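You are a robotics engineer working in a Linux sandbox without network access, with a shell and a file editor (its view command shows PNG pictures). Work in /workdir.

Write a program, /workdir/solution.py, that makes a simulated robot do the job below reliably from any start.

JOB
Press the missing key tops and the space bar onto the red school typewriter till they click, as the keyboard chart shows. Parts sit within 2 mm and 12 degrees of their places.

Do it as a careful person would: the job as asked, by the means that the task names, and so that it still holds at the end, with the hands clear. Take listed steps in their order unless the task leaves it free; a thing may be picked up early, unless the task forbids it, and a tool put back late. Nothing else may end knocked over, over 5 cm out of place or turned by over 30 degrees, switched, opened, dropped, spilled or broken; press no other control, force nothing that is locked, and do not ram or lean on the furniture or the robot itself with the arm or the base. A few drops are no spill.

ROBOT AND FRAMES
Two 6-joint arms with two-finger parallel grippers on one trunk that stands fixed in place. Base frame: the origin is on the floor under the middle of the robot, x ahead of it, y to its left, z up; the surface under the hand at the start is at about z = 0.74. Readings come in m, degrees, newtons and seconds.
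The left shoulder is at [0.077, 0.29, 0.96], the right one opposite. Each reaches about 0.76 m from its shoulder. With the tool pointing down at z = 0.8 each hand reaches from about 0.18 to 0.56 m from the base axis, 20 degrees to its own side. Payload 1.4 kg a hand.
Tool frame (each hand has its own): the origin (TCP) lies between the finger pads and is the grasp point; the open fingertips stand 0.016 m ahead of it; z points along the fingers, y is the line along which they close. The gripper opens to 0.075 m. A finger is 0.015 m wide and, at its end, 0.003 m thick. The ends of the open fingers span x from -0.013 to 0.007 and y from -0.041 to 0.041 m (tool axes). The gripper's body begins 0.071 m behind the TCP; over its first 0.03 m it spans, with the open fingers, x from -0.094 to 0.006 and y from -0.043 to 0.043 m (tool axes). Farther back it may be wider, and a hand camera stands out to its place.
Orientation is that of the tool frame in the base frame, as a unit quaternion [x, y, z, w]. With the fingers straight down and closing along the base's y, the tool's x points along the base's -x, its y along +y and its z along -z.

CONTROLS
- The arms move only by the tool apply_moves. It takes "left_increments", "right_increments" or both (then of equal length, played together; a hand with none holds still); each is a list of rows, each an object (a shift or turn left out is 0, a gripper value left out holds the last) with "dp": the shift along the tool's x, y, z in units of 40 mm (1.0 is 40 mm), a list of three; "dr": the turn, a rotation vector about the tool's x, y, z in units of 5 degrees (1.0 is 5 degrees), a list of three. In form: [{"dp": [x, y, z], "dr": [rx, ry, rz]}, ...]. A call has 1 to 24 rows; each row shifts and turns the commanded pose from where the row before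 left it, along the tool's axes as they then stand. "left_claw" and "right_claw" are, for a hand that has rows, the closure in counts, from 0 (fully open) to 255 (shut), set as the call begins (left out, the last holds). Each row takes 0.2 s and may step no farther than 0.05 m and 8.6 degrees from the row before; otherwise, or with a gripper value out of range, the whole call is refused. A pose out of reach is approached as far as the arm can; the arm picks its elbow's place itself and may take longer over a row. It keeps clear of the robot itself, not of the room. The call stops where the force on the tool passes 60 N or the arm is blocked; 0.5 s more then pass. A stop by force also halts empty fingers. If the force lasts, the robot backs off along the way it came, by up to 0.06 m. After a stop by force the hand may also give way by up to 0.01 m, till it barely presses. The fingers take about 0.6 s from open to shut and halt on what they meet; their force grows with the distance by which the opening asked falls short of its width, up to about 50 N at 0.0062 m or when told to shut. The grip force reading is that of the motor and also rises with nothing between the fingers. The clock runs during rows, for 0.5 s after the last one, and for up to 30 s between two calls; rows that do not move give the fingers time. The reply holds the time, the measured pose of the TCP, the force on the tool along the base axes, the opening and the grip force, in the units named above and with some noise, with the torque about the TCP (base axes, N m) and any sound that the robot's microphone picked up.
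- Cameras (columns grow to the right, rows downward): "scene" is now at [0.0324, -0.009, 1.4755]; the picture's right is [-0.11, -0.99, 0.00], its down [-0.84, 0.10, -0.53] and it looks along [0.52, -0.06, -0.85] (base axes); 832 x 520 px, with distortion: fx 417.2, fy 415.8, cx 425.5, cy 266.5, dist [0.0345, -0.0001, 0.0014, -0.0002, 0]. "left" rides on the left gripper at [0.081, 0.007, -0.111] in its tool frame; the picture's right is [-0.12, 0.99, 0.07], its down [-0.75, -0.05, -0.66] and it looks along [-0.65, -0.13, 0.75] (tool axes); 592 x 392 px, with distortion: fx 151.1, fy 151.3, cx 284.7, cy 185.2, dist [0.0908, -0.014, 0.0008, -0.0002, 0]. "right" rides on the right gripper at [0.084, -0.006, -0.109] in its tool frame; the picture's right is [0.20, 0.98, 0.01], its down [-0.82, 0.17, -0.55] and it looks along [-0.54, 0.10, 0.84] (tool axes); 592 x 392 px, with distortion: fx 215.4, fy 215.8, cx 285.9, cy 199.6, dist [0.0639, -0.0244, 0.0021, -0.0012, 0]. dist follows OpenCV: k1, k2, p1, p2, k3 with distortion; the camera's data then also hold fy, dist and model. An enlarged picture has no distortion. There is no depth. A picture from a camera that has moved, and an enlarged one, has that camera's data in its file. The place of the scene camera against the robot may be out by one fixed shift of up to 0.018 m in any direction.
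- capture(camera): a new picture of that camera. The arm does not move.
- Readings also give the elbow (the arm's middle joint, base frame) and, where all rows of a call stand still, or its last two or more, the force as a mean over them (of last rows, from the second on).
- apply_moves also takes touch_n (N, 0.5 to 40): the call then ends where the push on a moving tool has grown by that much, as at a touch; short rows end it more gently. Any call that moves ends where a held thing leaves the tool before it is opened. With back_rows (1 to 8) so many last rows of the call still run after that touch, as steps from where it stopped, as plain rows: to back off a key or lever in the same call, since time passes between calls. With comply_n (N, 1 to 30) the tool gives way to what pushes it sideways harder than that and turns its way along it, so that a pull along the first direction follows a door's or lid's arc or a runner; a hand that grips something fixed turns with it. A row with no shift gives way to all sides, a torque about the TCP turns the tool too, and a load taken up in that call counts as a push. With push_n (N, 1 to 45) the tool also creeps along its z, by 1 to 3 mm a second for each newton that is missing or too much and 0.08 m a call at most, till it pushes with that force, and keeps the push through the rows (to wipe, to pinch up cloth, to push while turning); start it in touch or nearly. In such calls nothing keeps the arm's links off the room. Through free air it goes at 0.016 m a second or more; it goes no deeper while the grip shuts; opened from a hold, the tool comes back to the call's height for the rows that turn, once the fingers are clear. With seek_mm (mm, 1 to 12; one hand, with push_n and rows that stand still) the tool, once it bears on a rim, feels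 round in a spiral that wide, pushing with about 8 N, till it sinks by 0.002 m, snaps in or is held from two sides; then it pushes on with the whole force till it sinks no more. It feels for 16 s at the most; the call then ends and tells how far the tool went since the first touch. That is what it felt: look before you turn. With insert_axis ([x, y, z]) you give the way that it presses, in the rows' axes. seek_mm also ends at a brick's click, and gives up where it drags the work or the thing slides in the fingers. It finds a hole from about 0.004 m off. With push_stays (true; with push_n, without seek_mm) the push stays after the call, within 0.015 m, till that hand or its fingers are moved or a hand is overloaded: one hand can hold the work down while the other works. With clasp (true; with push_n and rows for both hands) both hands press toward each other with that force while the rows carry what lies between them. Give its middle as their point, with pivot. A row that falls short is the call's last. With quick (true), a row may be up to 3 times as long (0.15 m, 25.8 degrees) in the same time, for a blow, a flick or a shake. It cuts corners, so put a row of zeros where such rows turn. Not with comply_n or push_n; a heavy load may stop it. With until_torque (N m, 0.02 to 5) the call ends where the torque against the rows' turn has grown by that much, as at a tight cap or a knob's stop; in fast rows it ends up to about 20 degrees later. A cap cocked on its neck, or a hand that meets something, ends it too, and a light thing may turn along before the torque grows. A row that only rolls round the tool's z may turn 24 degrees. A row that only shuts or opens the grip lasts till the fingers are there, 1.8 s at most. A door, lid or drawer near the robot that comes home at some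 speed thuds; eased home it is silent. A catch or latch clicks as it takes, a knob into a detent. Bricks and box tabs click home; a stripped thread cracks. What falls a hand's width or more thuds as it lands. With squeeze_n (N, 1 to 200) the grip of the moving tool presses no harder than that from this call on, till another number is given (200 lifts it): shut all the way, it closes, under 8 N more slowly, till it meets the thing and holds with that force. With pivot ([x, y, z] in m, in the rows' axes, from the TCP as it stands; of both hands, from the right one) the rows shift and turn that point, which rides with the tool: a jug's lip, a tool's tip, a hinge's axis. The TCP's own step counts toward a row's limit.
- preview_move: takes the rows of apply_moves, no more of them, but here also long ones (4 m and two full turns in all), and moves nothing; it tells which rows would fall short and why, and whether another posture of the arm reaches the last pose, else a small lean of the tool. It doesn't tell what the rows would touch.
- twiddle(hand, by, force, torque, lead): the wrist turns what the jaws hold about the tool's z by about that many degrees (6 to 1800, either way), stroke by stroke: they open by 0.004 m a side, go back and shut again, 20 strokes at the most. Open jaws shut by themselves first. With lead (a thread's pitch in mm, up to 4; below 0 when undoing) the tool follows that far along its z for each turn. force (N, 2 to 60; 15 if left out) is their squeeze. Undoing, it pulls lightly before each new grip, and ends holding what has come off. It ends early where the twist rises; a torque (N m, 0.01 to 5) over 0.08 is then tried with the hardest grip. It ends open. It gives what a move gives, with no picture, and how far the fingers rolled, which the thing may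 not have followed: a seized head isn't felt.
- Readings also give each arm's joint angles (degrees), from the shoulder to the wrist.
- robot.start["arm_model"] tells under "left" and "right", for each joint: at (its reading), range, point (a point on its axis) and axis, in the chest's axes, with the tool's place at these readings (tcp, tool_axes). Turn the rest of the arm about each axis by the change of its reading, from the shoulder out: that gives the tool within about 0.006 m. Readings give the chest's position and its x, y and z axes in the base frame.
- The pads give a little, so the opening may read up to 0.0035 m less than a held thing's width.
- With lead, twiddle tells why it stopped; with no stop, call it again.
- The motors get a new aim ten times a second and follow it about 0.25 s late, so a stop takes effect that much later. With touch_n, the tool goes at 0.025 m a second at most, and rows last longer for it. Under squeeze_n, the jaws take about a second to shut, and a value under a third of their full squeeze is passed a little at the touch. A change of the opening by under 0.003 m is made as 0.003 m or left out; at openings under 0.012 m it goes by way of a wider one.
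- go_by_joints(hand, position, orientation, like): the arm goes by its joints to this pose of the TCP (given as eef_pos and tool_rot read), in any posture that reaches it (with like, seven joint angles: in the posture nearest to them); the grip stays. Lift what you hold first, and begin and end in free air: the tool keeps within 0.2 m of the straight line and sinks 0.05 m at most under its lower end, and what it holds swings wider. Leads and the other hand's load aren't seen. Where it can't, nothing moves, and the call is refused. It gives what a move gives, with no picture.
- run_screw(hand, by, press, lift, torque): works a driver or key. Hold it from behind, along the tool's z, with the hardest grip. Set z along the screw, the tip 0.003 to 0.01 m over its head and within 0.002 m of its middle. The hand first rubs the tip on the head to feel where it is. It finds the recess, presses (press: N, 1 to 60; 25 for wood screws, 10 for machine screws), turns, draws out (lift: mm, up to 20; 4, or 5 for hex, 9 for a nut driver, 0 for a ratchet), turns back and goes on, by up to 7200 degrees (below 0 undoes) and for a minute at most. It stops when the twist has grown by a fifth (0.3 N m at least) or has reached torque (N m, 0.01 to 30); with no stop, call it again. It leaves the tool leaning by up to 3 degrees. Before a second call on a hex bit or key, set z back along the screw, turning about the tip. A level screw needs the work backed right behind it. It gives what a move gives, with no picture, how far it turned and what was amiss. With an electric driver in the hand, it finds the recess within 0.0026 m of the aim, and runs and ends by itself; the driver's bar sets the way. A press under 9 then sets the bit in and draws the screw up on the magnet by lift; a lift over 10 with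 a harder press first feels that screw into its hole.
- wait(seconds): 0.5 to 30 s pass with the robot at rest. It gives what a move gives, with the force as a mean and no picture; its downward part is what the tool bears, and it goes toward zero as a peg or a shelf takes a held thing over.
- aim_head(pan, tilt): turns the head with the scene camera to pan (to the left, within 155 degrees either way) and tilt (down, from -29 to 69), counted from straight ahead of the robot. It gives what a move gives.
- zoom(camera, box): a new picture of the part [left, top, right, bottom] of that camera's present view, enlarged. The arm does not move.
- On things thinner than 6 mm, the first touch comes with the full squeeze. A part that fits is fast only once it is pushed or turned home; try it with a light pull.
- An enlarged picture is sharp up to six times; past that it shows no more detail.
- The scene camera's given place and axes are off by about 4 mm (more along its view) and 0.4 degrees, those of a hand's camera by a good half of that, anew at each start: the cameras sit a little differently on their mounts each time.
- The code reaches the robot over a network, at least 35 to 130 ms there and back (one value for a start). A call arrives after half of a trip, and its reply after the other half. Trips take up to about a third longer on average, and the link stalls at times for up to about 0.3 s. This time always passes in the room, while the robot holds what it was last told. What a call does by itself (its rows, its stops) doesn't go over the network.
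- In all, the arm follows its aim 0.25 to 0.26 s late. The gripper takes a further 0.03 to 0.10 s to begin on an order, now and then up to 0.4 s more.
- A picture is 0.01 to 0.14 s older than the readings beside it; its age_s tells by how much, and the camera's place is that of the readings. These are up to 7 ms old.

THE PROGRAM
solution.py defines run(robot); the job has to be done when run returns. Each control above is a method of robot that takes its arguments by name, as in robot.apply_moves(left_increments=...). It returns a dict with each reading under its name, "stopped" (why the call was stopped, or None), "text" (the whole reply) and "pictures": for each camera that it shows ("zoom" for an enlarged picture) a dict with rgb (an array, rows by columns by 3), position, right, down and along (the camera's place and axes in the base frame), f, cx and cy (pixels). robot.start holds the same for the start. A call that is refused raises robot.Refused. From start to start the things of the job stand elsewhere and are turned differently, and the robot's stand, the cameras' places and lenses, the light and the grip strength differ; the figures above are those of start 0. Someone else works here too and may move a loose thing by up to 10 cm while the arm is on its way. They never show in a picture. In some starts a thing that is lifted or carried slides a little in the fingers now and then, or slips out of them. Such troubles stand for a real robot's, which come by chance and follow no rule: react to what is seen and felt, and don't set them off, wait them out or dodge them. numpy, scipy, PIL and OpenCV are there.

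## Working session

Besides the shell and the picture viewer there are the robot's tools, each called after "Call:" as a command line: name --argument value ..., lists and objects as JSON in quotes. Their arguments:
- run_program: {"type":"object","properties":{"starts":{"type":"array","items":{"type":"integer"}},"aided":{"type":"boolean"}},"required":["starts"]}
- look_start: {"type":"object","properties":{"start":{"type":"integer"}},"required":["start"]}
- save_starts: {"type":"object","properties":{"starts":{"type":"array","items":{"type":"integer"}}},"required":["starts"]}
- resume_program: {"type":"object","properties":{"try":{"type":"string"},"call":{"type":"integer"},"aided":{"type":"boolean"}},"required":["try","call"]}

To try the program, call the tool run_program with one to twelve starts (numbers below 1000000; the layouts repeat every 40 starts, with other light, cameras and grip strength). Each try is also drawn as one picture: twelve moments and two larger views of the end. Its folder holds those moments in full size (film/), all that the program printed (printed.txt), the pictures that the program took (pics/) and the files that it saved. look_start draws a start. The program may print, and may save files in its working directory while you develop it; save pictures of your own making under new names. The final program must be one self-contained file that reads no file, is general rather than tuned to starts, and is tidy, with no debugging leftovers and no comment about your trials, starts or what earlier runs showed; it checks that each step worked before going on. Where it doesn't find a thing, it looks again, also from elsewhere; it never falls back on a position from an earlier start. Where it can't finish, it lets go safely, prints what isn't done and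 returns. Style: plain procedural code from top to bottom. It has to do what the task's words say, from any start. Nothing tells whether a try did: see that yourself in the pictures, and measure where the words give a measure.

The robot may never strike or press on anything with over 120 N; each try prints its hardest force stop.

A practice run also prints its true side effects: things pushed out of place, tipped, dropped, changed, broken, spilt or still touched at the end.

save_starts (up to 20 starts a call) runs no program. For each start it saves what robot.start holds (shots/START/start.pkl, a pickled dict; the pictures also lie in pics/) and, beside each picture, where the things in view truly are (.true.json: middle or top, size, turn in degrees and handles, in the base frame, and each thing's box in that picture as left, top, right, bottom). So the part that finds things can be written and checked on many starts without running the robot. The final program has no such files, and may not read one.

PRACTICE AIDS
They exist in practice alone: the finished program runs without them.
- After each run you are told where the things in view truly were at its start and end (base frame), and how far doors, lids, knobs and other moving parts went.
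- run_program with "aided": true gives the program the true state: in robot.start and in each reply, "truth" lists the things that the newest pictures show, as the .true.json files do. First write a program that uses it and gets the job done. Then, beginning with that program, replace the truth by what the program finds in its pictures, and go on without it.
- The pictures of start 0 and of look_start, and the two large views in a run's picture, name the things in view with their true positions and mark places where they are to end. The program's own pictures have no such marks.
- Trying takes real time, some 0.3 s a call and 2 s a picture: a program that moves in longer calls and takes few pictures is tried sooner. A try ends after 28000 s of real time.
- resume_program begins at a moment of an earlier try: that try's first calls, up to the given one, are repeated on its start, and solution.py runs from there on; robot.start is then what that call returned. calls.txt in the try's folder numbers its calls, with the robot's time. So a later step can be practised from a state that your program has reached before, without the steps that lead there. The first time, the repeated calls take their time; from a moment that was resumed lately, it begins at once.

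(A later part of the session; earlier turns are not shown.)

```bash
cd /workdir; python3 - <<'E'
import json,glob,pickle,numpy as np
for s in range(40):
    T={}
    for f in glob.glob(f'shots/{s}/pics/*.true.json'):
        for t in json.load(open(f))['things']: T[t['name']]=t
    d=pickle.load(open(f'shots/{s}/start.pkl','rb'))
    print('start',s,d.get('head pan, tilt'), [ v['f'] for k,v in d['pictures'].items()], d['pictures']['scene']['position'].round(2), len(T), [n for n in T if 'letter' not in n and n not in ('space bar','red school typewriter')], ''.join(n[7] for n in T if 'letter' in n))
    for n in ('red school typewriter','space bar','letter j key top','letter d key top'):
        if n in T:
            t=T[n]; print('     ',n,t['centre'],t['size'],t['yaw'],t['foot_top_z'])
E
```

```text
start 0 [-6.6, 58.1] [417.2, 215.4, 151.1] [ 0.03 -0.01  1.48] 16 [] asdfghjklzxcvb
      red school typewriter [0.537, -0.037, 0.816] [0.35, 0.288, 0.151] -87.0 [0.74, 0.891]
      space bar [0.507, -0.298, 0.762] [0.125, 0.015, 0.011] -87.0 [0.756, 0.767]
      letter j key top [0.424, -0.302, 0.761] [0.014, 0.013, 0.01] -87.0 [0.756, 0.766]
      letter d key top [0.37, 0.265, 0.761] [0.014, 0.013, 0.01] -89.0 [0.756, 0.766]
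start 1 [-16.3, 57.7] [364.0, 217.4, 149.9] [ 0.03 -0.02  1.48] 16 [] asdfghjklzxcvb
      red school typewriter [0.445, -0.122, 0.818] [0.33, 0.272, 0.142] -86.0 [0.747, 0.889]
      space bar [0.427, -0.364, 0.768] [0.117, 0.014, 0.01] 114.0 [0.762, 0.773]
      letter j key top [0.356, -0.396, 0.767] [0.014, 0.012, 0.009] -66.0 [0.762, 0.772]
      letter d key top [0.326, 0.167, 0.767] [0.014, 0.012, 0.009] -88.0 [0.762, 0.772]
start 2 [0.7, 54.7] [405.6, 161.6, 195.4] [0.04 0.   1.48] 16 [] asdfghjklzxcvb
      red school typewriter [0.575, 0.031, 0.809] [0.351, 0.289, 0.151] -72.0 [0.734, 0.885]
      space bar [0.557, -0.288, 0.755] [0.125, 0.015, 0.011] -87.0 [0.749, 0.76]
      letter j key top [0.474, -0.292, 0.754] [0.014, 0.013, 0.01] -87.0 [0.749, 0.759]
      letter d key top [0.39, 0.267, 0.754] [0.014, 0.013, 0.01] -68.0 [0.749, 0.759]
start 3 [8.0, 59.4] [420.9, 179.1, 203.1] [0.03 0.01 1.47] 16 [] asdfghjklzxcvb
      red school typewriter [0.583, 0.052, 0.805] [0.338, 0.278, 0.145] 175.0 [0.732, 0.878]
      space bar [0.459, -0.236, 0.753] [0.12, 0.015, 0.01] 100.0 [0.748, 0.758]
      letter j key top [0.38, -0.249, 0.752] [0.014, 0.013, 0.01] -80.0 [0.748, 0.757]
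      letter d key top [0.334, 0.365, 0.752] [0.014, 0.013, 0.01] -93.0 [0.748, 0.757]
start 4 [-12.8, 57.5] [436.5, 214.9, 211.9] [ 0.03 -0.02  1.48] 16 [] asdfghjklzxcvb
      red school typewriter [0.527, -0.079, 0.805] [0.339, 0.279, 0.146] -100.0 [0.732, 0.878]
      space bar [0.428, -0.373, 0.752] [0.121, 0.015, 0.011] 98.0 [0.747, 0.758]
      letter j key top [0.349, -0.385, 0.752] [0.014, 0.013, 0.01] -82.0 [0.747, 0.757]
      letter d key top [0.398, 0.188, 0.752] [0.014, 0.013, 0.01] -107.0 [0.747, 0.757]
start 5 [-9.6, 57.8] [339.4, 189.5, 180.6] [ 0.03 -0.01  1.48] 16 [] asdfghjklzxcvb
      red school typewriter [0.544, -0.013, 0.817] [0.335, 0.276, 0.144] -92.0 [0.745, 0.889]
      space bar [0.507, -0.308, 0.765] [0.119, 0.014, 0.01] 94.0 [0.76, 0.77]
      letter j key top [0.428, -0.314, 0.765] [0.014, 0.013, 0.009] -86.0 [0.76, 0.769]
      letter d key top [0.382, 0.274, 0.765] [0.014, 0.013, 0.009] -85.0 [0.76, 0.769]
start 6 None [349.4, 173.7, 184.6] [-1.4   1.67  1.81] 16 [] asdfghjklzxcvb
      red school typewriter [0.498, 0.033, 0.815] [0.34, 0.28, 0.146] -75.0 [0.742, 0.888]
      space bar [0.423, -0.291, 0.762] [0.121, 0.015, 0.011] -94.0 [0.757, 0.768]
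      letter j key top [0.343, -0.285, 0.762] [0.014, 0.013, 0.01] -94.0 [0.757, 0.767]
      letter d key top [0.337, 0.313, 0.762] [0.014, 0.013, 0.01] -98.0 [0.757, 0.767]
start 7 [4.3, 60.5] [402.4, 178.8, 146.3] [0.03 0.01 1.47] 16 [] asdfghjklzxcvb
      red school typewriter [0.483, 0.031, 0.809] [0.343, 0.283, 0.148] -105.0 [0.736, 0.883]
      space bar [0.437, -0.269, 0.756] [0.122, 0.015, 0.011] -94.0 [0.751, 0.762]
      letter j key top [0.356, -0.264, 0.756] [0.014, 0.013, 0.01] -94.0 [0.751, 0.761]
      letter d key top [0.336, 0.295, 0.756] [0.014, 0.013, 0.01] -95.0 [0.751, 0.761]
start 8 None [576.3, 171.6, 183.4] [-0.19  2.46  1.38] 16 [] asdfghjklzxcvb
      red school typewriter [0.666, -0.088, 0.821] [0.337, 0.277, 0.145] -105.0 [0.749, 0.893]
      space bar [0.566, -0.379, 0.769] [0.12, 0.014, 0.01] -100.0 [0.764, 0.774]
      letter j key top [0.488, -0.364, 0.769] [0.014, 0.013, 0.01] -100.0 [0.764, 0.773]
      letter d key top [0.515, 0.203, 0.769] [0.014, 0.013, 0.01] -102.0 [0.764, 0.773]
start 9 None [402.5, 180.6, 207.0] [-0.85  1.46  2.2 ] 16 [] asdfghjklzxcvb
      red school typewriter [0.564, -0.089, 0.811] [0.35, 0.288, 0.151] -94.0 [0.735, 0.886]
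      space bar [0.503, -0.36, 0.757] [0.125, 0.015, 0.011] 102.0 [0.751, 0.762]
      letter j key top [0.422, -0.378, 0.756] [0.014, 0.013, 0.01] -78.0 [0.751, 0.761]
      letter d key top [0.407, 0.184, 0.756] [0.014, 0.013, 0.01] -79.0 [0.751, 0.761]
start 10 None [623.9, 220.1, 172.1] [-0.75  2.44  1.61] 16 [] asdfghjklzxcvb
      red school typewriter [0.606, 0.053, 0.821] [0.335, 0.276, 0.144] -95.0 [0.749, 0.893]
      space bar [0.562, -0.209, 0.769] [0.119, 0.014, 0.01] 106.0 [0.764, 0.774]
      letter j key top [0.486, -0.231, 0.769] [0.014, 0.013, 0.009] -74.0 [0.764, 0.773]
      letter d key top [0.465, 0.401, 0.769] [0.014, 0.013, 0.009] -96.0 [0.764, 0.773]
start 11 [-14.8, 60.9] [350.3, 191.4, 175.8] [ 0.03 -0.02  1.47] 16 [] asdfghjklzxcvb
      red school typewriter [0.507, -0.041, 0.807] [0.33, 0.271, 0.142] -115.0 [0.736, 0.878]
      space bar [0.441, -0.335, 0.756] [0.117, 0.014, 0.01] 79.0 [0.751, 0.762]
      letter j key top [0.364, -0.32, 0.756] [0.014, 0.012, 0.009] -101.0 [0.751, 0.761]
      letter d key top [0.369, 0.239, 0.756] [0.014, 0.012, 0.009] -107.0 [0.751, 0.761]
start 12 None [434.1, 181.4, 151.6] [-1.4   1.72  2.24] 16 [] asfghjklzxcvbn
      red school typewriter [0.601, 0.027, 0.823] [0.349, 0.288, 0.15] -82.0 [0.747, 0.898]
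      space bar [0.573, -0.285, 0.769] [0.124, 0.015, 0.011] 65.0 [0.763, 0.774]
      letter j key top [0.498, -0.251, 0.768] [0.014, 0.013, 0.01] -115.0 [0.763, 0.773]
start 13 None [610.6, 183.6, 188.4] [-0.78  2.28  1.59] 16 [] asdfghjklzxcvb
      red school typewriter [0.552, -0.025, 0.821] [0.344, 0.283, 0.148] -106.0 [0.747, 0.895]
      space bar [0.562, -0.331, 0.768] [0.122, 0.015, 0.011] -78.0 [0.763, 0.774]
      letter j key top [0.482, -0.348, 0.768] [0.014, 0.013, 0.01] -78.0 [0.763, 0.773]
      letter d key top [0.39, 0.251, 0.768] [0.014, 0.013, 0.01] -83.0 [0.763, 0.773]
start 14 [0.9, 58.2] [329.2, 203.6, 168.8] [0.03 0.   1.48] 16 [] asdfghjklzcvbn
      red school typewriter [0.458, 0.035, 0.818] [0.347, 0.286, 0.149] -180.0 [0.743, 0.893]
      space bar [0.481, -0.205, 0.764] [0.124, 0.015, 0.011] -90.0 [0.759, 0.77]
      letter j key top [0.399, -0.205, 0.764] [0.014, 0.013, 0.01] -90.0 [0.759, 0.769]
      letter d key top [0.42, 0.359, 0.764] [0.014, 0.013, 0.01] -101.0 [0.759, 0.769]
start 15 [-0.9, 51.3] [412.0, 200.5, 203.4] [ 0.04 -0.    1.49] 16 [] asdfghjklzxcvb
      red school typewriter [0.628, -0.007, 0.821] [0.34, 0.28, 0.146] -103.0 [0.748, 0.894]
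      space bar [0.558, -0.317, 0.768] [0.121, 0.015, 0.011] 69.0 [0.763, 0.774]
      letter j key top [0.483, -0.289, 0.768] [0.014, 0.013, 0.01] -111.0 [0.763, 0.773]
      letter d key top [0.474, 0.297, 0.768] [0.014, 0.013, 0.01] -90.0 [0.763, 0.773]
start 16 [18.6, 56.3] [396.9, 157.6, 215.9] [0.03 0.03 1.48] 16 [] asdfghjklzxcvb
      red school typewriter [0.69, 0.064, 0.814] [0.346, 0.285, 0.149] -180.0 [0.739, 0.888]
      space bar [0.581, -0.265, 0.76] [0.123, 0.015, 0.011] -94.0 [0.755, 0.765]
      letter j key top [0.499, -0.259, 0.76] [0.014, 0.013, 0.01] -94.0 [0.755, 0.765]
      letter d key top [0.437, 0.353, 0.76] [0.014, 0.013, 0.01] -100.0 [0.755, 0.765]
start 17 None [413.6, 164.1, 241.5] [-2.3   0.04  2.26] 12 ['shift key top', 'key top rack'] afhjxcbm
      red school typewriter [0.369, 0.444, 0.808] [0.334, 0.275, 0.144] 34.0 [0.736, 0.88]
      space bar [0.5, 0.144, 0.756] [0.119, 0.014, 0.01] 130.0 [0.751, 0.762]
      letter j key top [0.453, 0.081, 0.756] [0.014, 0.013, 0.009] -37.0 [0.751, 0.761]
start 18 [-15.9, 59.4] [411.5, 189.9, 183.8] [ 0.03 -0.02  1.47] 16 [] asdfghjklzxcvb
      red school typewriter [0.559, -0.072, 0.816] [0.353, 0.291, 0.152] -86.0 [0.74, 0.892]
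      space bar [0.556, -0.366, 0.761] [0.126, 0.015, 0.011] 88.0 [0.756, 0.767]
      letter j key top [0.473, -0.363, 0.761] [0.015, 0.013, 0.01] -92.0 [0.756, 0.766]
      letter d key top [0.392, 0.182, 0.761] [0.015, 0.013, 0.01] -82.0 [0.756, 0.766]
start 19 None [330.7, 145.5, 213.8] [-1.23  1.67  1.91] 16 [] asdfghjklzxcvb
      red school typewriter [0.685, -0.008, 0.818] [0.345, 0.284, 0.149] 69.0 [0.744, 0.893]
      space bar [0.421, -0.38, 0.765] [0.123, 0.015, 0.011] 89.0 [0.76, 0.77]
      letter j key top [0.339, -0.378, 0.764] [0.014, 0.013, 0.01] -91.0 [0.76, 0.769]
      letter d key top [0.393, 0.202, 0.764] [0.014, 0.013, 0.01] -102.0 [0.76, 0.769]
start 20 None [611.6, 153.7, 186.6] [-0.48  2.38  1.4 ] 16 [] asdfghjklzxcvb
      red school typewriter [0.659, -0.094, 0.82] [0.353, 0.29, 0.152] -95.0 [0.744, 0.896]
      space bar [0.58, -0.384, 0.766] [0.125, 0.015, 0.011] 91.0 [0.76, 0.771]
      letter j key top [0.497, -0.385, 0.765] [0.015, 0.013, 0.01] -89.0 [0.76, 0.77]
      letter d key top [0.503, 0.236, 0.765] [0.015, 0.013, 0.01] -114.0 [0.76, 0.77]
start 21 None [340.8, 204.9, 175.9] [-1.13  1.46  2.03] 16 [] asdfghjklzxcvb
      red school typewriter [0.631, -0.053, 0.815] [0.335, 0.276, 0.144] -75.0 [0.743, 0.888]
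      space bar [0.587, -0.366, 0.764] [0.119, 0.014, 0.01] -106.0 [0.759, 0.769]
      letter j key top [0.51, -0.344, 0.763] [0.014, 0.013, 0.009] -106.0 [0.759, 0.768]
      letter d key top [0.461, 0.223, 0.763] [0.014, 0.013, 0.009] -90.0 [0.759, 0.768]
start 22 None [613.3, 155.8, 203.7] [-2.19  1.74  2.18] 16 [] asdfghjklzxcvb
      red school typewriter [0.529, 0.037, 0.81] [0.342, 0.282, 0.147] -106.0 [0.736, 0.884]
      space bar [0.49, -0.232, 0.757] [0.122, 0.015, 0.011] -90.0 [0.752, 0.762]
      letter j key top [0.409, -0.232, 0.757] [0.014, 0.013, 0.01] -90.0 [0.752, 0.762]
      letter d key top [0.346, 0.318, 0.757] [0.014, 0.013, 0.01] -77.0 [0.752, 0.762]
start 23 None [354.0, 165.7, 201.5] [-1.03  1.52  2.03] 16 [] asdfghjklzxcvb
      red school typewriter [0.659, -0.079, 0.81] [0.349, 0.287, 0.15] -105.0 [0.735, 0.885]
      space bar [0.59, -0.383, 0.756] [0.124, 0.015, 0.011] 80.0 [0.751, 0.762]
      letter j key top [0.508, -0.369, 0.756] [0.014, 0.013, 0.01] -100.0 [0.751, 0.761]
      letter d key top [0.489, 0.192, 0.756] [0.014, 0.013, 0.01] -72.0 [0.751, 0.761]
start 24 None [680.1, 188.9, 190.8] [-1.75  1.83  1.61] 16 [] asdfghjklzxcvb
      red school typewriter [0.648, 0.129, 0.814] [0.328, 0.27, 0.141] -99.0 [0.743, 0.884]
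      space bar [0.629, -0.203, 0.763] [0.117, 0.014, 0.01] -80.0 [0.758, 0.768]
      letter j key top [0.553, -0.217, 0.763] [0.014, 0.012, 0.009] -80.0 [0.758, 0.767]
      letter d key top [0.481, 0.357, 0.763] [0.014, 0.012, 0.009] -63.0 [0.758, 0.767]
start 25 [-5.9, 56.5] [360.3, 171.6, 227.0] [ 0.03 -0.01  1.48] 16 [] asdfghjklzxcvb
      red school typewriter [0.591, -0.09, 0.81] [0.328, 0.27, 0.141] -113.0 [0.74, 0.881]
      space bar [0.46, -0.391, 0.76] [0.117, 0.014, 0.01] 82.0 [0.755, 0.765]
      letter j key top [0.383, -0.381, 0.759] [0.014, 0.012, 0.009] -98.0 [0.755, 0.764]
      letter d key top [0.443, 0.169, 0.759] [0.014, 0.012, 0.009] -77.0 [0.755, 0.764]
start 26 [4.7, 57.9] [381.7, 197.9, 209.3] [0.03 0.01 1.48] 16 [] asdfghjklzxcvb
      red school typewriter [0.5, 0.053, 0.816] [0.347, 0.286, 0.149] -77.0 [0.741, 0.891]
      space bar [0.514, -0.227, 0.762] [0.124, 0.015, 0.011] -75.0 [0.757, 0.768]
      letter j key top [0.435, -0.249, 0.762] [0.014, 0.013, 0.01] -75.0 [0.757, 0.767]
      letter d key top [0.343, 0.322, 0.762] [0.014, 0.013, 0.01] -102.0 [0.757, 0.767]
start 27 None [713.6, 189.6, 193.3] [-2.13  1.81  1.9 ] 14 ['shift key top', 'key top rack'] sdfghkzbnm
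      red school typewriter [0.668, 0.001, 0.809] [0.343, 0.283, 0.148] -179.0 [0.735, 0.883]
      space bar [0.574, -0.316, 0.756] [0.122, 0.015, 0.011] 87.0 [0.751, 0.761]
      letter d key top [0.448, 0.271, 0.755] [0.014, 0.013, 0.01] -100.0 [0.751, 0.76]
start 28 None [591.9, 198.6, 202.6] [-1.87  1.87  2.19] 16 [] asdfghjklzxcvb
      red school typewriter [0.643, -0.062, 0.818] [0.327, 0.269, 0.141] -87.0 [0.748, 0.888]
      space bar [0.591, -0.375, 0.768] [0.116, 0.014, 0.01] 81.0 [0.762, 0.773]
      letter j key top [0.514, -0.363, 0.767] [0.013, 0.012, 0.009] -99.0 [0.762, 0.772]
      letter d key top [0.458, 0.208, 0.767] [0.013, 0.012, 0.009] -85.0 [0.762, 0.772]
start 29 None [419.5, 160.2, 159.3] [-1.3   1.67  1.53] 15 ['shift key top'] adfghjzxcvbm
      red school typewriter [0.654, -0.085, 0.802] [0.329, 0.271, 0.142] -96.0 [0.732, 0.873]
      space bar [0.549, -0.341, 0.752] [0.117, 0.014, 0.01] 105.0 [0.746, 0.757]
      letter j key top [0.473, -0.362, 0.751] [0.014, 0.012, 0.009] -75.0 [0.746, 0.756]
      letter d key top [0.519, 0.168, 0.751] [0.014, 0.012, 0.009] -104.0 [0.746, 0.756]
start 30 [-6.8, 59.5] [404.6, 151.3, 187.5] [ 0.03 -0.01  1.47] 16 [] asdfghjklzxcvb
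      red school typewriter [0.637, 0.102, 0.821] [0.338, 0.278, 0.145] -66.0 [0.748, 0.894]
      space bar [0.603, -0.268, 0.769] [0.12, 0.015, 0.01] 76.0 [0.764, 0.774]
      letter j key top [0.525, -0.25, 0.768] [0.014, 0.013, 0.01] -104.0 [0.764, 0.773]
      letter d key top [0.451, 0.371, 0.768] [0.014, 0.013, 0.01] -95.0 [0.764, 0.773]
start 31 None [562.9, 214.8, 242.1] [-1.67  1.9   1.79] 16 [] asdfghjklzxcvb
      red school typewriter [0.537, -0.017, 0.814] [0.327, 0.27, 0.141] -92.0 [0.744, 0.885]
      space bar [0.438, -0.298, 0.764] [0.117, 0.014, 0.01] 104.0 [0.759, 0.769]
      letter j key top [0.362, -0.316, 0.763] [0.014, 0.012, 0.009] -76.0 [0.759, 0.768]
      letter d key top [0.398, 0.275, 0.763] [0.014, 0.012, 0.009] -77.0 [0.759, 0.768]
start 32 None [713.6, 198.5, 185.9] [-1.82  1.72  1.45] 16 [] asdfghjklzxcvb
      red school typewriter [0.62, -0.035, 0.818] [0.347, 0.286, 0.149] -73.0 [0.743, 0.893]
      space bar [0.613, -0.329, 0.764] [0.124, 0.015, 0.011] 90.0 [0.759, 0.77]
      letter j key top [0.531, -0.33, 0.764] [0.014, 0.013, 0.01] -90.0 [0.759, 0.769]
      letter d key top [0.433, 0.227, 0.764] [0.014, 0.013, 0.01] -98.0 [0.759, 0.769]
start 33 [-4.2, 60.4] [342.8, 225.0, 208.2] [ 0.03 -0.01  1.47] 16 [] asdfghjklzxcvb
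      red school typewriter [0.608, 0.033, 0.809] [0.347, 0.286, 0.149] 103.0 [0.735, 0.884]
      space bar [0.428, -0.315, 0.756] [0.124, 0.015, 0.011] -89.0 [0.75, 0.761]
      letter j key top [0.346, -0.317, 0.755] [0.014, 0.013, 0.01] -89.0 [0.75, 0.76]
      letter d key top [0.289, 0.276, 0.755] [0.014, 0.013, 0.01] -89.0 [0.75, 0.76]
start 34 None [470.1, 175.0, 152.8] [-1.49  1.74  1.43] 16 [] asdfghjklzxcvb
      red school typewriter [0.513, 0.058, 0.811] [0.352, 0.29, 0.151] -26.0 [0.735, 0.886]
      space bar [0.523, -0.252, 0.756] [0.125, 0.015, 0.011] 84.0 [0.751, 0.762]
      letter j key top [0.44, -0.243, 0.756] [0.015, 0.013, 0.01] -96.0 [0.751, 0.761]
      letter d key top [0.422, 0.34, 0.756] [0.015, 0.013, 0.01] -86.0 [0.751, 0.761]
start 35 [-5.9, 58.6] [395.8, 228.4, 188.7] [ 0.03 -0.01  1.47] 16 [] asdfghjklzxcvb
      red school typewriter [0.51, 0.009, 0.815] [0.334, 0.275, 0.144] -84.0 [0.744, 0.887]
      space bar [0.421, -0.326, 0.764] [0.119, 0.014, 0.01] 88.0 [0.759, 0.769]
      letter j key top [0.342, -0.323, 0.763] [0.014, 0.013, 0.009] -92.0 [0.759, 0.768]
      letter d key top [0.352, 0.272, 0.763] [0.014, 0.013, 0.009] -87.0 [0.759, 0.768]
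start 36 [-2.4, 57.2] [447.1, 147.2, 203.0] [ 0.03 -0.    1.48] 16 [] asdfghjklzxcvb
      red school typewriter [0.485, -0.061, 0.806] [0.329, 0.27, 0.141] -104.0 [0.735, 0.877]
      space bar [0.404, -0.337, 0.755] [0.117, 0.014, 0.01] -94.0 [0.75, 0.761]
      letter j key top [0.326, -0.331, 0.755] [0.014, 0.012, 0.009] -94.0 [0.75, 0.76]
      letter d key top [0.379, 0.246, 0.755] [0.014, 0.012, 0.009] -92.0 [0.75, 0.76]
start 37 None [583.2, 209.3, 182.4] [-0.35  2.4   1.69] 16 [] asdfghjklzxcvb
      red school typewriter [0.653, -0.027, 0.809] [0.342, 0.282, 0.147] 179.0 [0.735, 0.882]
      space bar [0.495, -0.315, 0.756] [0.122, 0.015, 0.011] 88.0 [0.751, 0.761]
      letter j key top [0.414, -0.312, 0.755] [0.014, 0.013, 0.01] -92.0 [0.751, 0.76]
      letter d key top [0.41, 0.277, 0.755] [0.014, 0.013, 0.01] -107.0 [0.751, 0.76]
start 38 None [713.6, 163.9, 167.9] [-1.66  1.98  1.55] 16 [] asdfghjklzxcvb
      red school typewriter [0.527, -0.05, 0.821] [0.335, 0.276, 0.144] -100.0 [0.749, 0.893]
      space bar [0.447, -0.311, 0.769] [0.119, 0.014, 0.01] -83.0 [0.764, 0.775]
      letter j key top [0.368, -0.32, 0.769] [0.014, 0.013, 0.009] -83.0 [0.764, 0.774]
      letter d key top [0.362, 0.231, 0.769] [0.014, 0.013, 0.009] -104.0 [0.764, 0.774]
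start 39 None [686.0, 190.8, 183.2] [-0.89  2.42  1.48] 16 [] asdfghjklzxcvb
      red school typewriter [0.553, 0.008, 0.813] [0.332, 0.273, 0.143] -79.0 [0.742, 0.885]
      space bar [0.583, -0.283, 0.762] [0.118, 0.014, 0.01] 78.0 [0.757, 0.767]
      letter j key top [0.506, -0.267, 0.762] [0.014, 0.013, 0.009] -102.0 [0.757, 0.766]
      letter d key top [0.483, 0.309, 0.762] [0.014, 0.013, 0.009] -88.0 [0.757, 0.766]
```

View /workdir/shots/6/pics/000_scene.png

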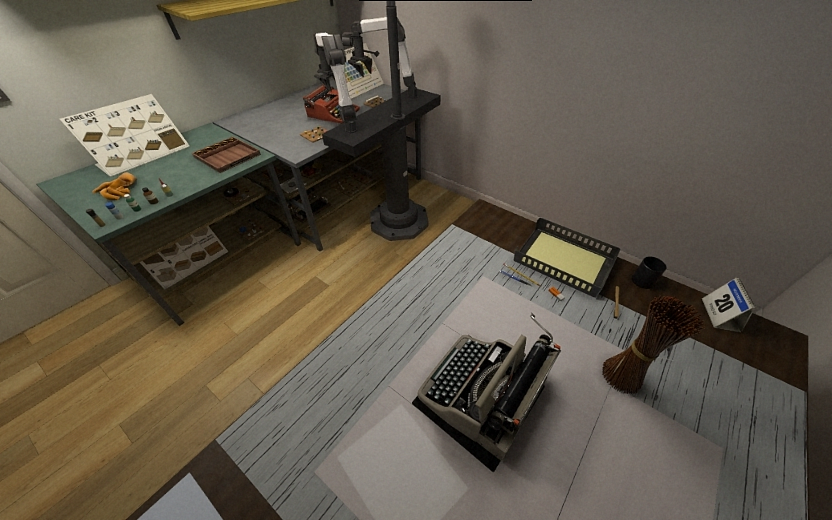

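```bash
cd /workdir; mkdir -p tmp; cat > mos.py <<'E'
import sys,cv2,numpy as np
def mosaic(ims,cols,w=None,labels=None):
    if w: ims=[cv2.resize(i,(w,int(i.shape[0]*w/i.shape[1])),interpolation=cv2.INTER_AREA) for i in ims]
    H=max(i.shape[0] for i in ims);W=max(i.shape[1] for i in ims)
    rows=(len(ims)+cols-1)//cols
    M=np.zeros((rows*H,cols*W,3),np.uint8)
    for k,i in enumerate(ims):
        if i.ndim==2: i=cv2.cvtColor(i,cv2.COLOR_GRAY2BGR)
        i=i.copy()
        if labels: cv2.putText(i,str(labels[k]),(4,16),0,0.55,(0,255,255),1,cv2.LINE_AA)
        M[k//cols*H:k//cols*H+i.shape[0],k%cols*W:k%cols*W+i.shape[1]]=i
    return M
if __name__=='__main__':
    out,cols,w=sys.argv[1],int(sys.argv[2]),int(sys.argv[3])
    fs=sys.argv[4:]
    cv2.imwrite(out,mosaic([cv2.imread(f) for f in fs],cols,w or None,[f[-28:] for f in fs]))
E
python3 mos.py tmp/a.png 2 832 shots/{3,14,16,33,30,11}/pics/000_scene.png
python3 mos.py tmp/b.png 2 832 shots/{17,19,27,34,37,8}/pics/000_scene.png
```

```text
(no output)
```

View /workdir/tmp/a.png

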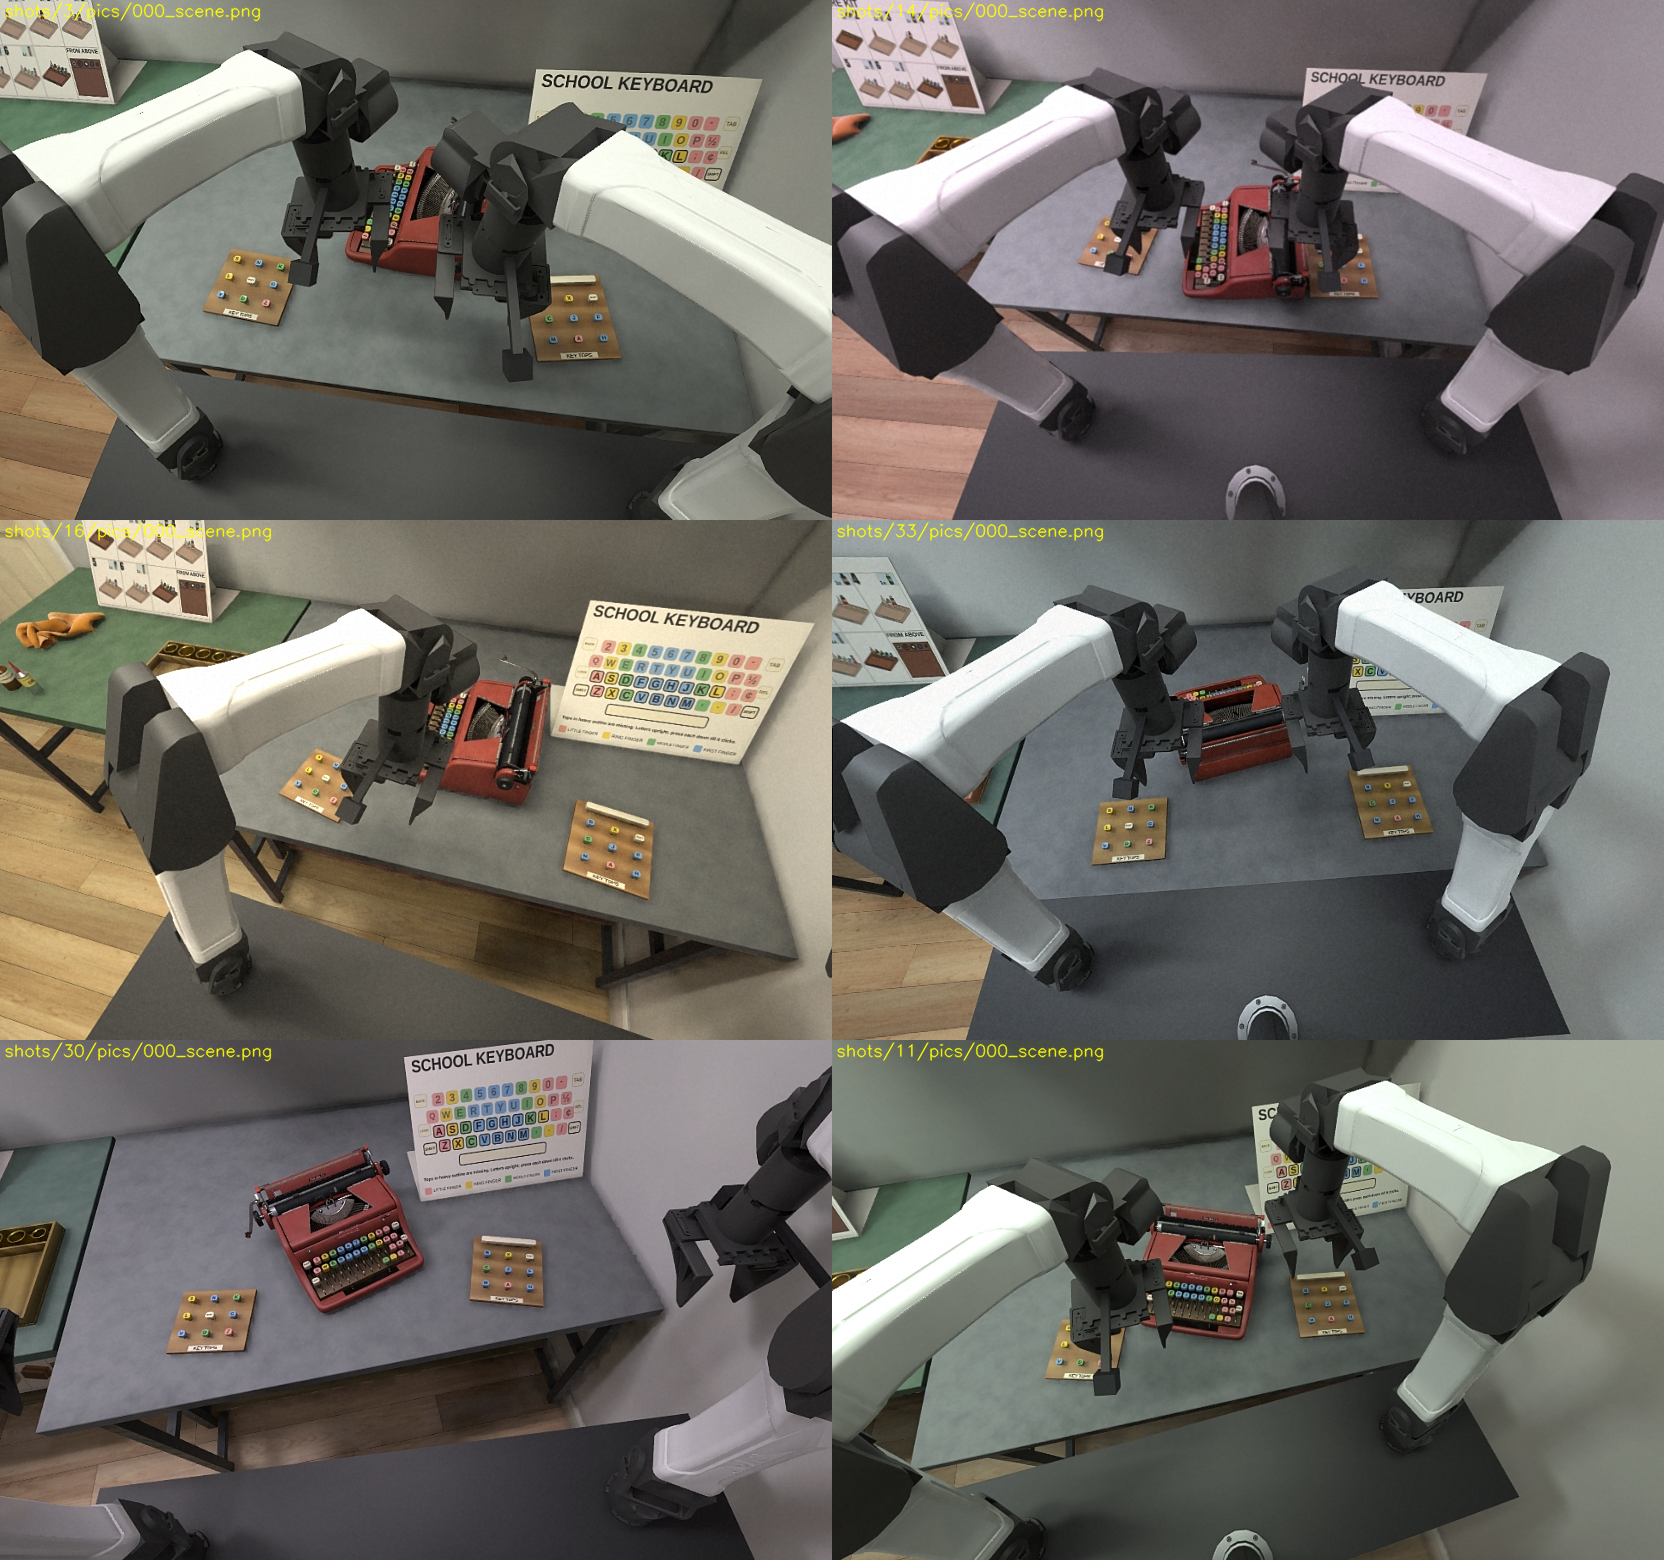

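View /workdir/tmp/b.png

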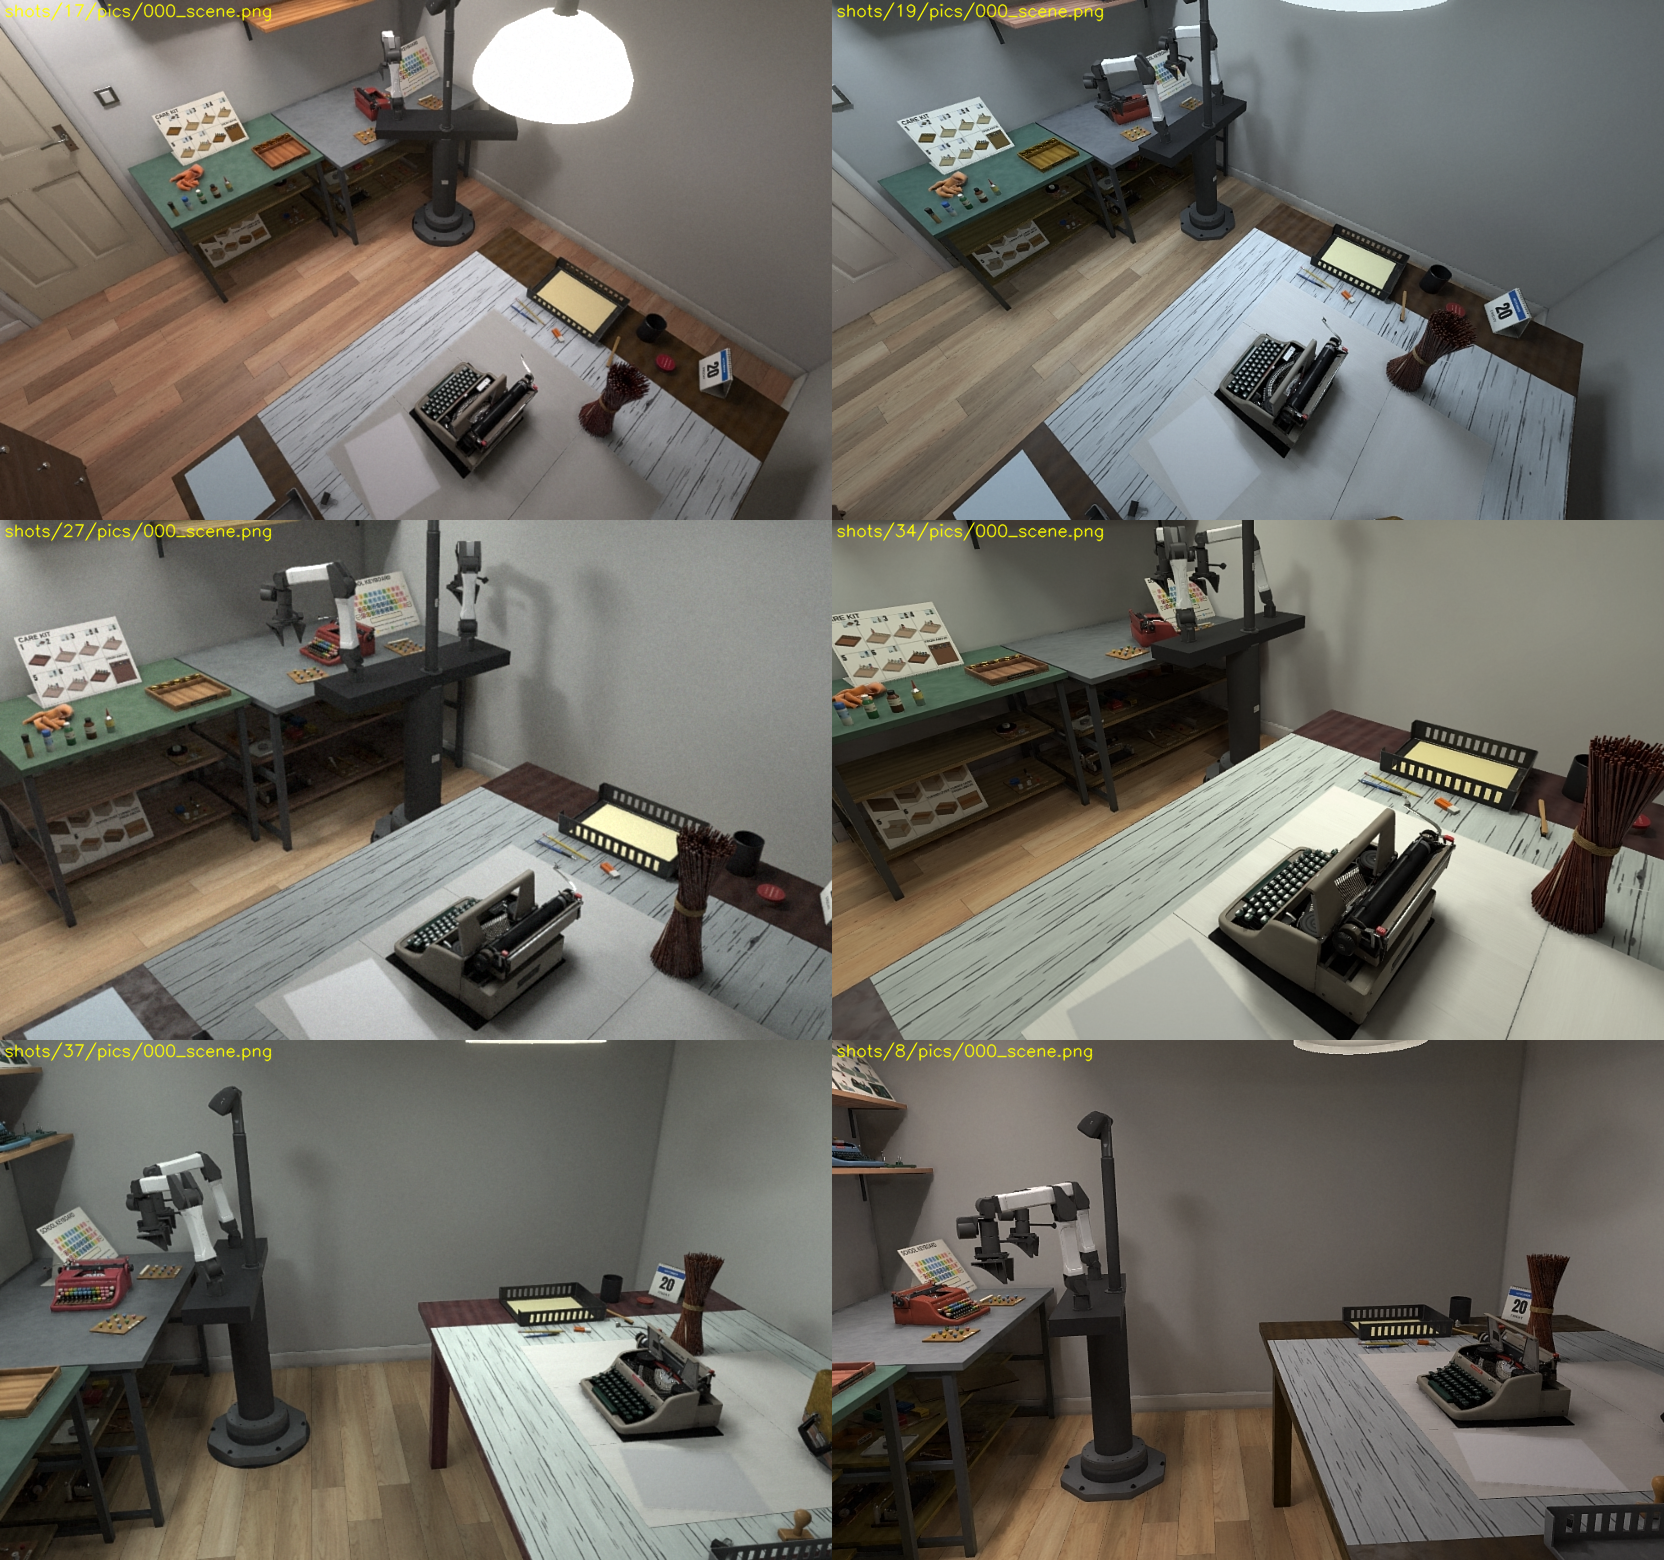

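```bash
cd /workdir; cat > solution.py <<'E'
import numpy as np, pickle, time, os
from scipy.spatial.transform import Rotation as Rot

def pose(r,h):
    return np.array(r[h+'_eef_pos']), Rot.from_quat(r[h+'_tool_rot']).as_matrix()

def down(yaw,pitch=0):
    return Rot.from_euler('z',yaw,degrees=True).as_matrix()@np.diag([-1.,1,-1])@Rot.from_euler('y',pitch,degrees=True).as_matrix()

def move(robot,r,h,p,R,**kw):
    p0,R0=pose(r,h)
    rv=Rot.from_matrix(R0.T@R).as_rotvec()
    n=int(max(1,np.ceil(np.linalg.norm(p-p0)/0.03),np.ceil(np.degrees(np.linalg.norm(rv))/7)))
    rows=[]
    for i in range(n):
        Ri=R0@Rot.from_rotvec(rv*i/n).as_matrix()
        rows.append({'dp':list(Ri.T@(p-p0)/n/0.04),'dr':list(np.degrees(rv)/n/5)})
    r=robot.apply_moves(**{h+'_increments':rows},**kw)
    p1,R1=pose(r,h)
    print(h,'err',((p1-p)*1000).round(1),np.degrees(Rot.from_matrix(R.T@R1).as_rotvec()).round(2),r['clock'],list(r['pictures']))
    return r

def run(robot):
    print(os.getcwd(), os.cpu_count(), dir(robot))
    r=robot.start
    r=move(robot,r,'left',np.array([0.25,0.5,1.05]),down(0))
    print(r['text'])
    print({k:v for k,v in r.items() if k not in('text','pictures','truth')})
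    r=move(robot,r,'right',np.array([0.25,-0.5,1.05]),down(0))
    log=[]
    def z(c,b):
        t=time.time()
        q=robot.zoom(camera=c,box=b); log.append(q)
        print(q['text'],{k:(v.shape if k=='rgb' else v) for k,v in q['pictures']['zoom'].items()},time.time()-t)
    q=robot.capture(camera='scene'); print(q['text'])
    z('scene',[335,210,495,320])
    z('scene',[490,225,630,325])
    z('scene',[190,270,330,370])
    z('scene',[470,25,710,190])
    r=move(robot,r,'right',np.array([0.44,-0.3,0.85]),down(0))
    q=robot.capture(camera='right')
    z('right',[136,100,436,330])
    r=move(robot,r,'right',np.array([0.424,-0.302,0.81]),down(0))
    z('right',[186,170,386,330])
    r=move(robot,r,'right',np.array([0.44,-0.3,0.92]),down(0))
    r=move(robot,r,'right',np.array([0.44,-0.05,0.92]),down(0))
    q=robot.capture(camera='right')
    z('right',[136,100,436,330])
    r=move(robot,r,'right',np.array([0.44,-0.05,0.85]),down(0))
    q=robot.capture(camera='right')
    z('right',[136,100,436,330])
    z('right',[236,200,336,300])
    for i in range(3):
        r=robot.apply_moves(right_increments=[{}]); print(r['right_eef_pos'],r['right_force'])
    pickle.dump(log,open('log.pkl','wb'))
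E
```

```text
(no output)
```

Call:
run_program --starts '[0]' --aided true

```text
start 0: the program ran to its end; ended at 18 s after 23 calls; force stops 0; side effects: none; picture: runs/005_start0/film.png
truly, at the start (base frame, m): red school typewriter middle [0.537, -0.037, 0.816], turned -87.0 degrees; space bar middle [0.507, -0.298, 0.762], turned -87.0 degrees; letter a key top middle [0.383, -0.304, 0.761], turned -87.0 degrees; letter s key top middle [0.452, 0.314, 0.761], turned -89.0 degrees; letter d key top middle [0.37, 0.265, 0.761], turned -89.0 degrees; letter f key top middle [0.426, -0.349, 0.761], turned -87.0 degrees; letter g key top middle [0.413, 0.218, 0.761], turned -89.0 degrees; letter h key top middle [0.385, -0.351, 0.761], turned -87.0 degrees; letter j key top middle [0.424, -0.302, 0.761], turned -87.0 degrees; letter k key top middle [0.454, 0.219, 0.761], turned -89.0 degrees; letter l key top middle [0.411, 0.313, 0.761], turned -89.0 degrees; letter z key top middle [0.371, 0.217, 0.761], turned -89.0 degrees; letter x key top middle [0.465, -0.3, 0.761], turned -87.0 degrees; letter c key top middle [0.422, -0.255, 0.761], turned -87.0 degrees; letter v key top middle [0.369, 0.312, 0.761], turned -89.0 degrees; letter b key top middle [0.463, -0.252, 0.761], turned -87.0 degrees
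truly, at the end (base frame, m): red school typewriter middle [0.537, -0.037, 0.816], turned -87.0 degrees; space bar middle [0.507, -0.298, 0.762], turned -87.0 degrees; letter a key top middle [0.383, -0.304, 0.761], turned -87.0 degrees; letter s key top middle [0.452, 0.314, 0.761], turned -89.0 degrees; letter d key top middle [0.37, 0.265, 0.761], turned -89.0 degrees; letter f key top middle [0.426, -0.349, 0.761], turned -87.0 degrees; letter g key top middle [0.413, 0.218, 0.761], turned -89.0 degrees; letter h key top middle [0.385, -0.351, 0.761], turned -87.0 degrees; letter j key top middle [0.424, -0.302, 0.761], turned -87.0 degrees; letter k key top middle [0.454, 0.219, 0.761], turned -89.0 degrees; letter l key top middle [0.411, 0.313, 0.761], turned -89.0 degrees; letter z key top middle [0.371, 0.217, 0.761], turned -89.0 degrees; letter x key top middle [0.465, -0.3, 0.761], turned -87.0 degrees; letter c key top middle [0.422, -0.255, 0.761], turned -87.0 degrees; letter v key top middle [0.369, 0.312, 0.761], turned -89.0 degrees; letter b key top middle [0.463, -0.252, 0.761], turned -87.0 degrees
[-0.8434,  0.0974, -0.5284]), 'along': array([ 0.5249, -0.0606, -0.849 ]), 'f': 2161.8, 'cx': 1265.5, 'cy': -17.1, 'age_s': 0.052, 'rgb': (518, 832, 3)} 0.5123891830444336
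3.16 times; it has an f, cx and cy of its own {'position': array([ 0.0324, -0.009 ,  1.4755]), 'right': array([-0.1147, -0.9934,  0.    ]), 'down': array([-0.8434,  0.0974, -0.5284]), 'along': array([ 0.5249, -0.0606, -0.849 ]), 'f': 1317.0, 'cx': -95.8, 'cy': 757.7, 'age_s': 0.038, 'rgb': (518, 832, 3)} 0.5280358791351318
right err [ 0.1 -0.3  0.2] [-0.34 -0.23 -0.11] 8.4 []
1.74 times; it has an f, cx and cy of its own {'position': array([ 0.3561, -0.3077,  0.96  ]), 'right': array([-0.1951,  0.9807, -0.0077]), 'down': array([0.8188, 0.1672, 0.5492]), 'along': array([ 0.54  ,  0.1009, -0.8356]), 'f': 374.5, 'cx': 295.2, 'cy': 171.2, 'age_s': 0.045, 'rgb': (393, 592, 3)} 0.3449523448944092
right err [-0.4  0.1  1.4] [ 0.11 -0.23  0.  ] 9.7 []
2.50 times; it has an f, cx and cy of its own {'position': array([ 0.3396, -0.3091,  0.9211]), 'right': array([-0.1938,  0.981 , -0.0133]), 'down': array([0.8193, 0.1694, 0.5477]), 'along': array([ 0.5395,  0.0952, -0.8366]), 'f': 539.4, 'cx': 295.3, 'cy': 73.7, 'age_s': 0.028, 'rgb': (393, 592, 3)} 0.361053466796875
right err [-0.6  1.6 -5.3] [ 0.34  0.57 -0.23] 11.2 []
right err [  1.  -13.    1.6] [-0.34 -0.23  0.23] 13.9 []
1.74 times; it has an f, cx and cy of its own {'position': array([ 0.3564, -0.0705,  1.0309]), 'right': array([-0.1908,  0.9816, -0.0066]), 'down': array([0.8192, 0.1629, 0.5498]), 'along': array([ 0.5407,  0.0995, -0.8353]), 'f': 374.5, 'cx': 295.2, 'cy': 171.2, 'age_s': 0.026, 'rgb': (393, 592, 3)} 0.3944263458251953
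right err [0.5 0.8 1.6] [ 0.   -0.23  0.23] 15.4 []
1.74 times; it has an f, cx and cy of its own {'position': array([ 0.3567, -0.0556,  0.9617]), 'right': array([-0.1904,  0.9817, -0.0121]), 'down': array([0.8202, 0.1658, 0.5476]), 'along': array([ 0.5395,  0.0943, -0.8367]), 'f': 374.5, 'cx': 295.2, 'cy': 171.2, 'age_s': 0.027, 'rgb': (393, 592, 3)} 0.36161351203918457
3.99 times; it has an f, cx and cy of its own {'position': array([ 0.3566, -0.0556,  0.9617]), 'right': array([-0.1904,  0.9816, -0.0121]), 'down': array([0.8202, 0.1659, 0.5476]), 'along': array([ 0.5395,  0.0943, -0.8367]), 'f': 859.9, 'cx': 295.3, 'cy': -1.6, 'age_s': 0.024, 'rgb': (393, 592, 3)} 0.4153921604156494
[0.4404, -0.0492, 0.8517] [1.1, -0.7, 0.2]
[0.4404, -0.0492, 0.8517] [0.3, 0.3, 0.8]
[0.4404, -0.0492, 0.8517] [0.2, 0.0, 0.1]
```

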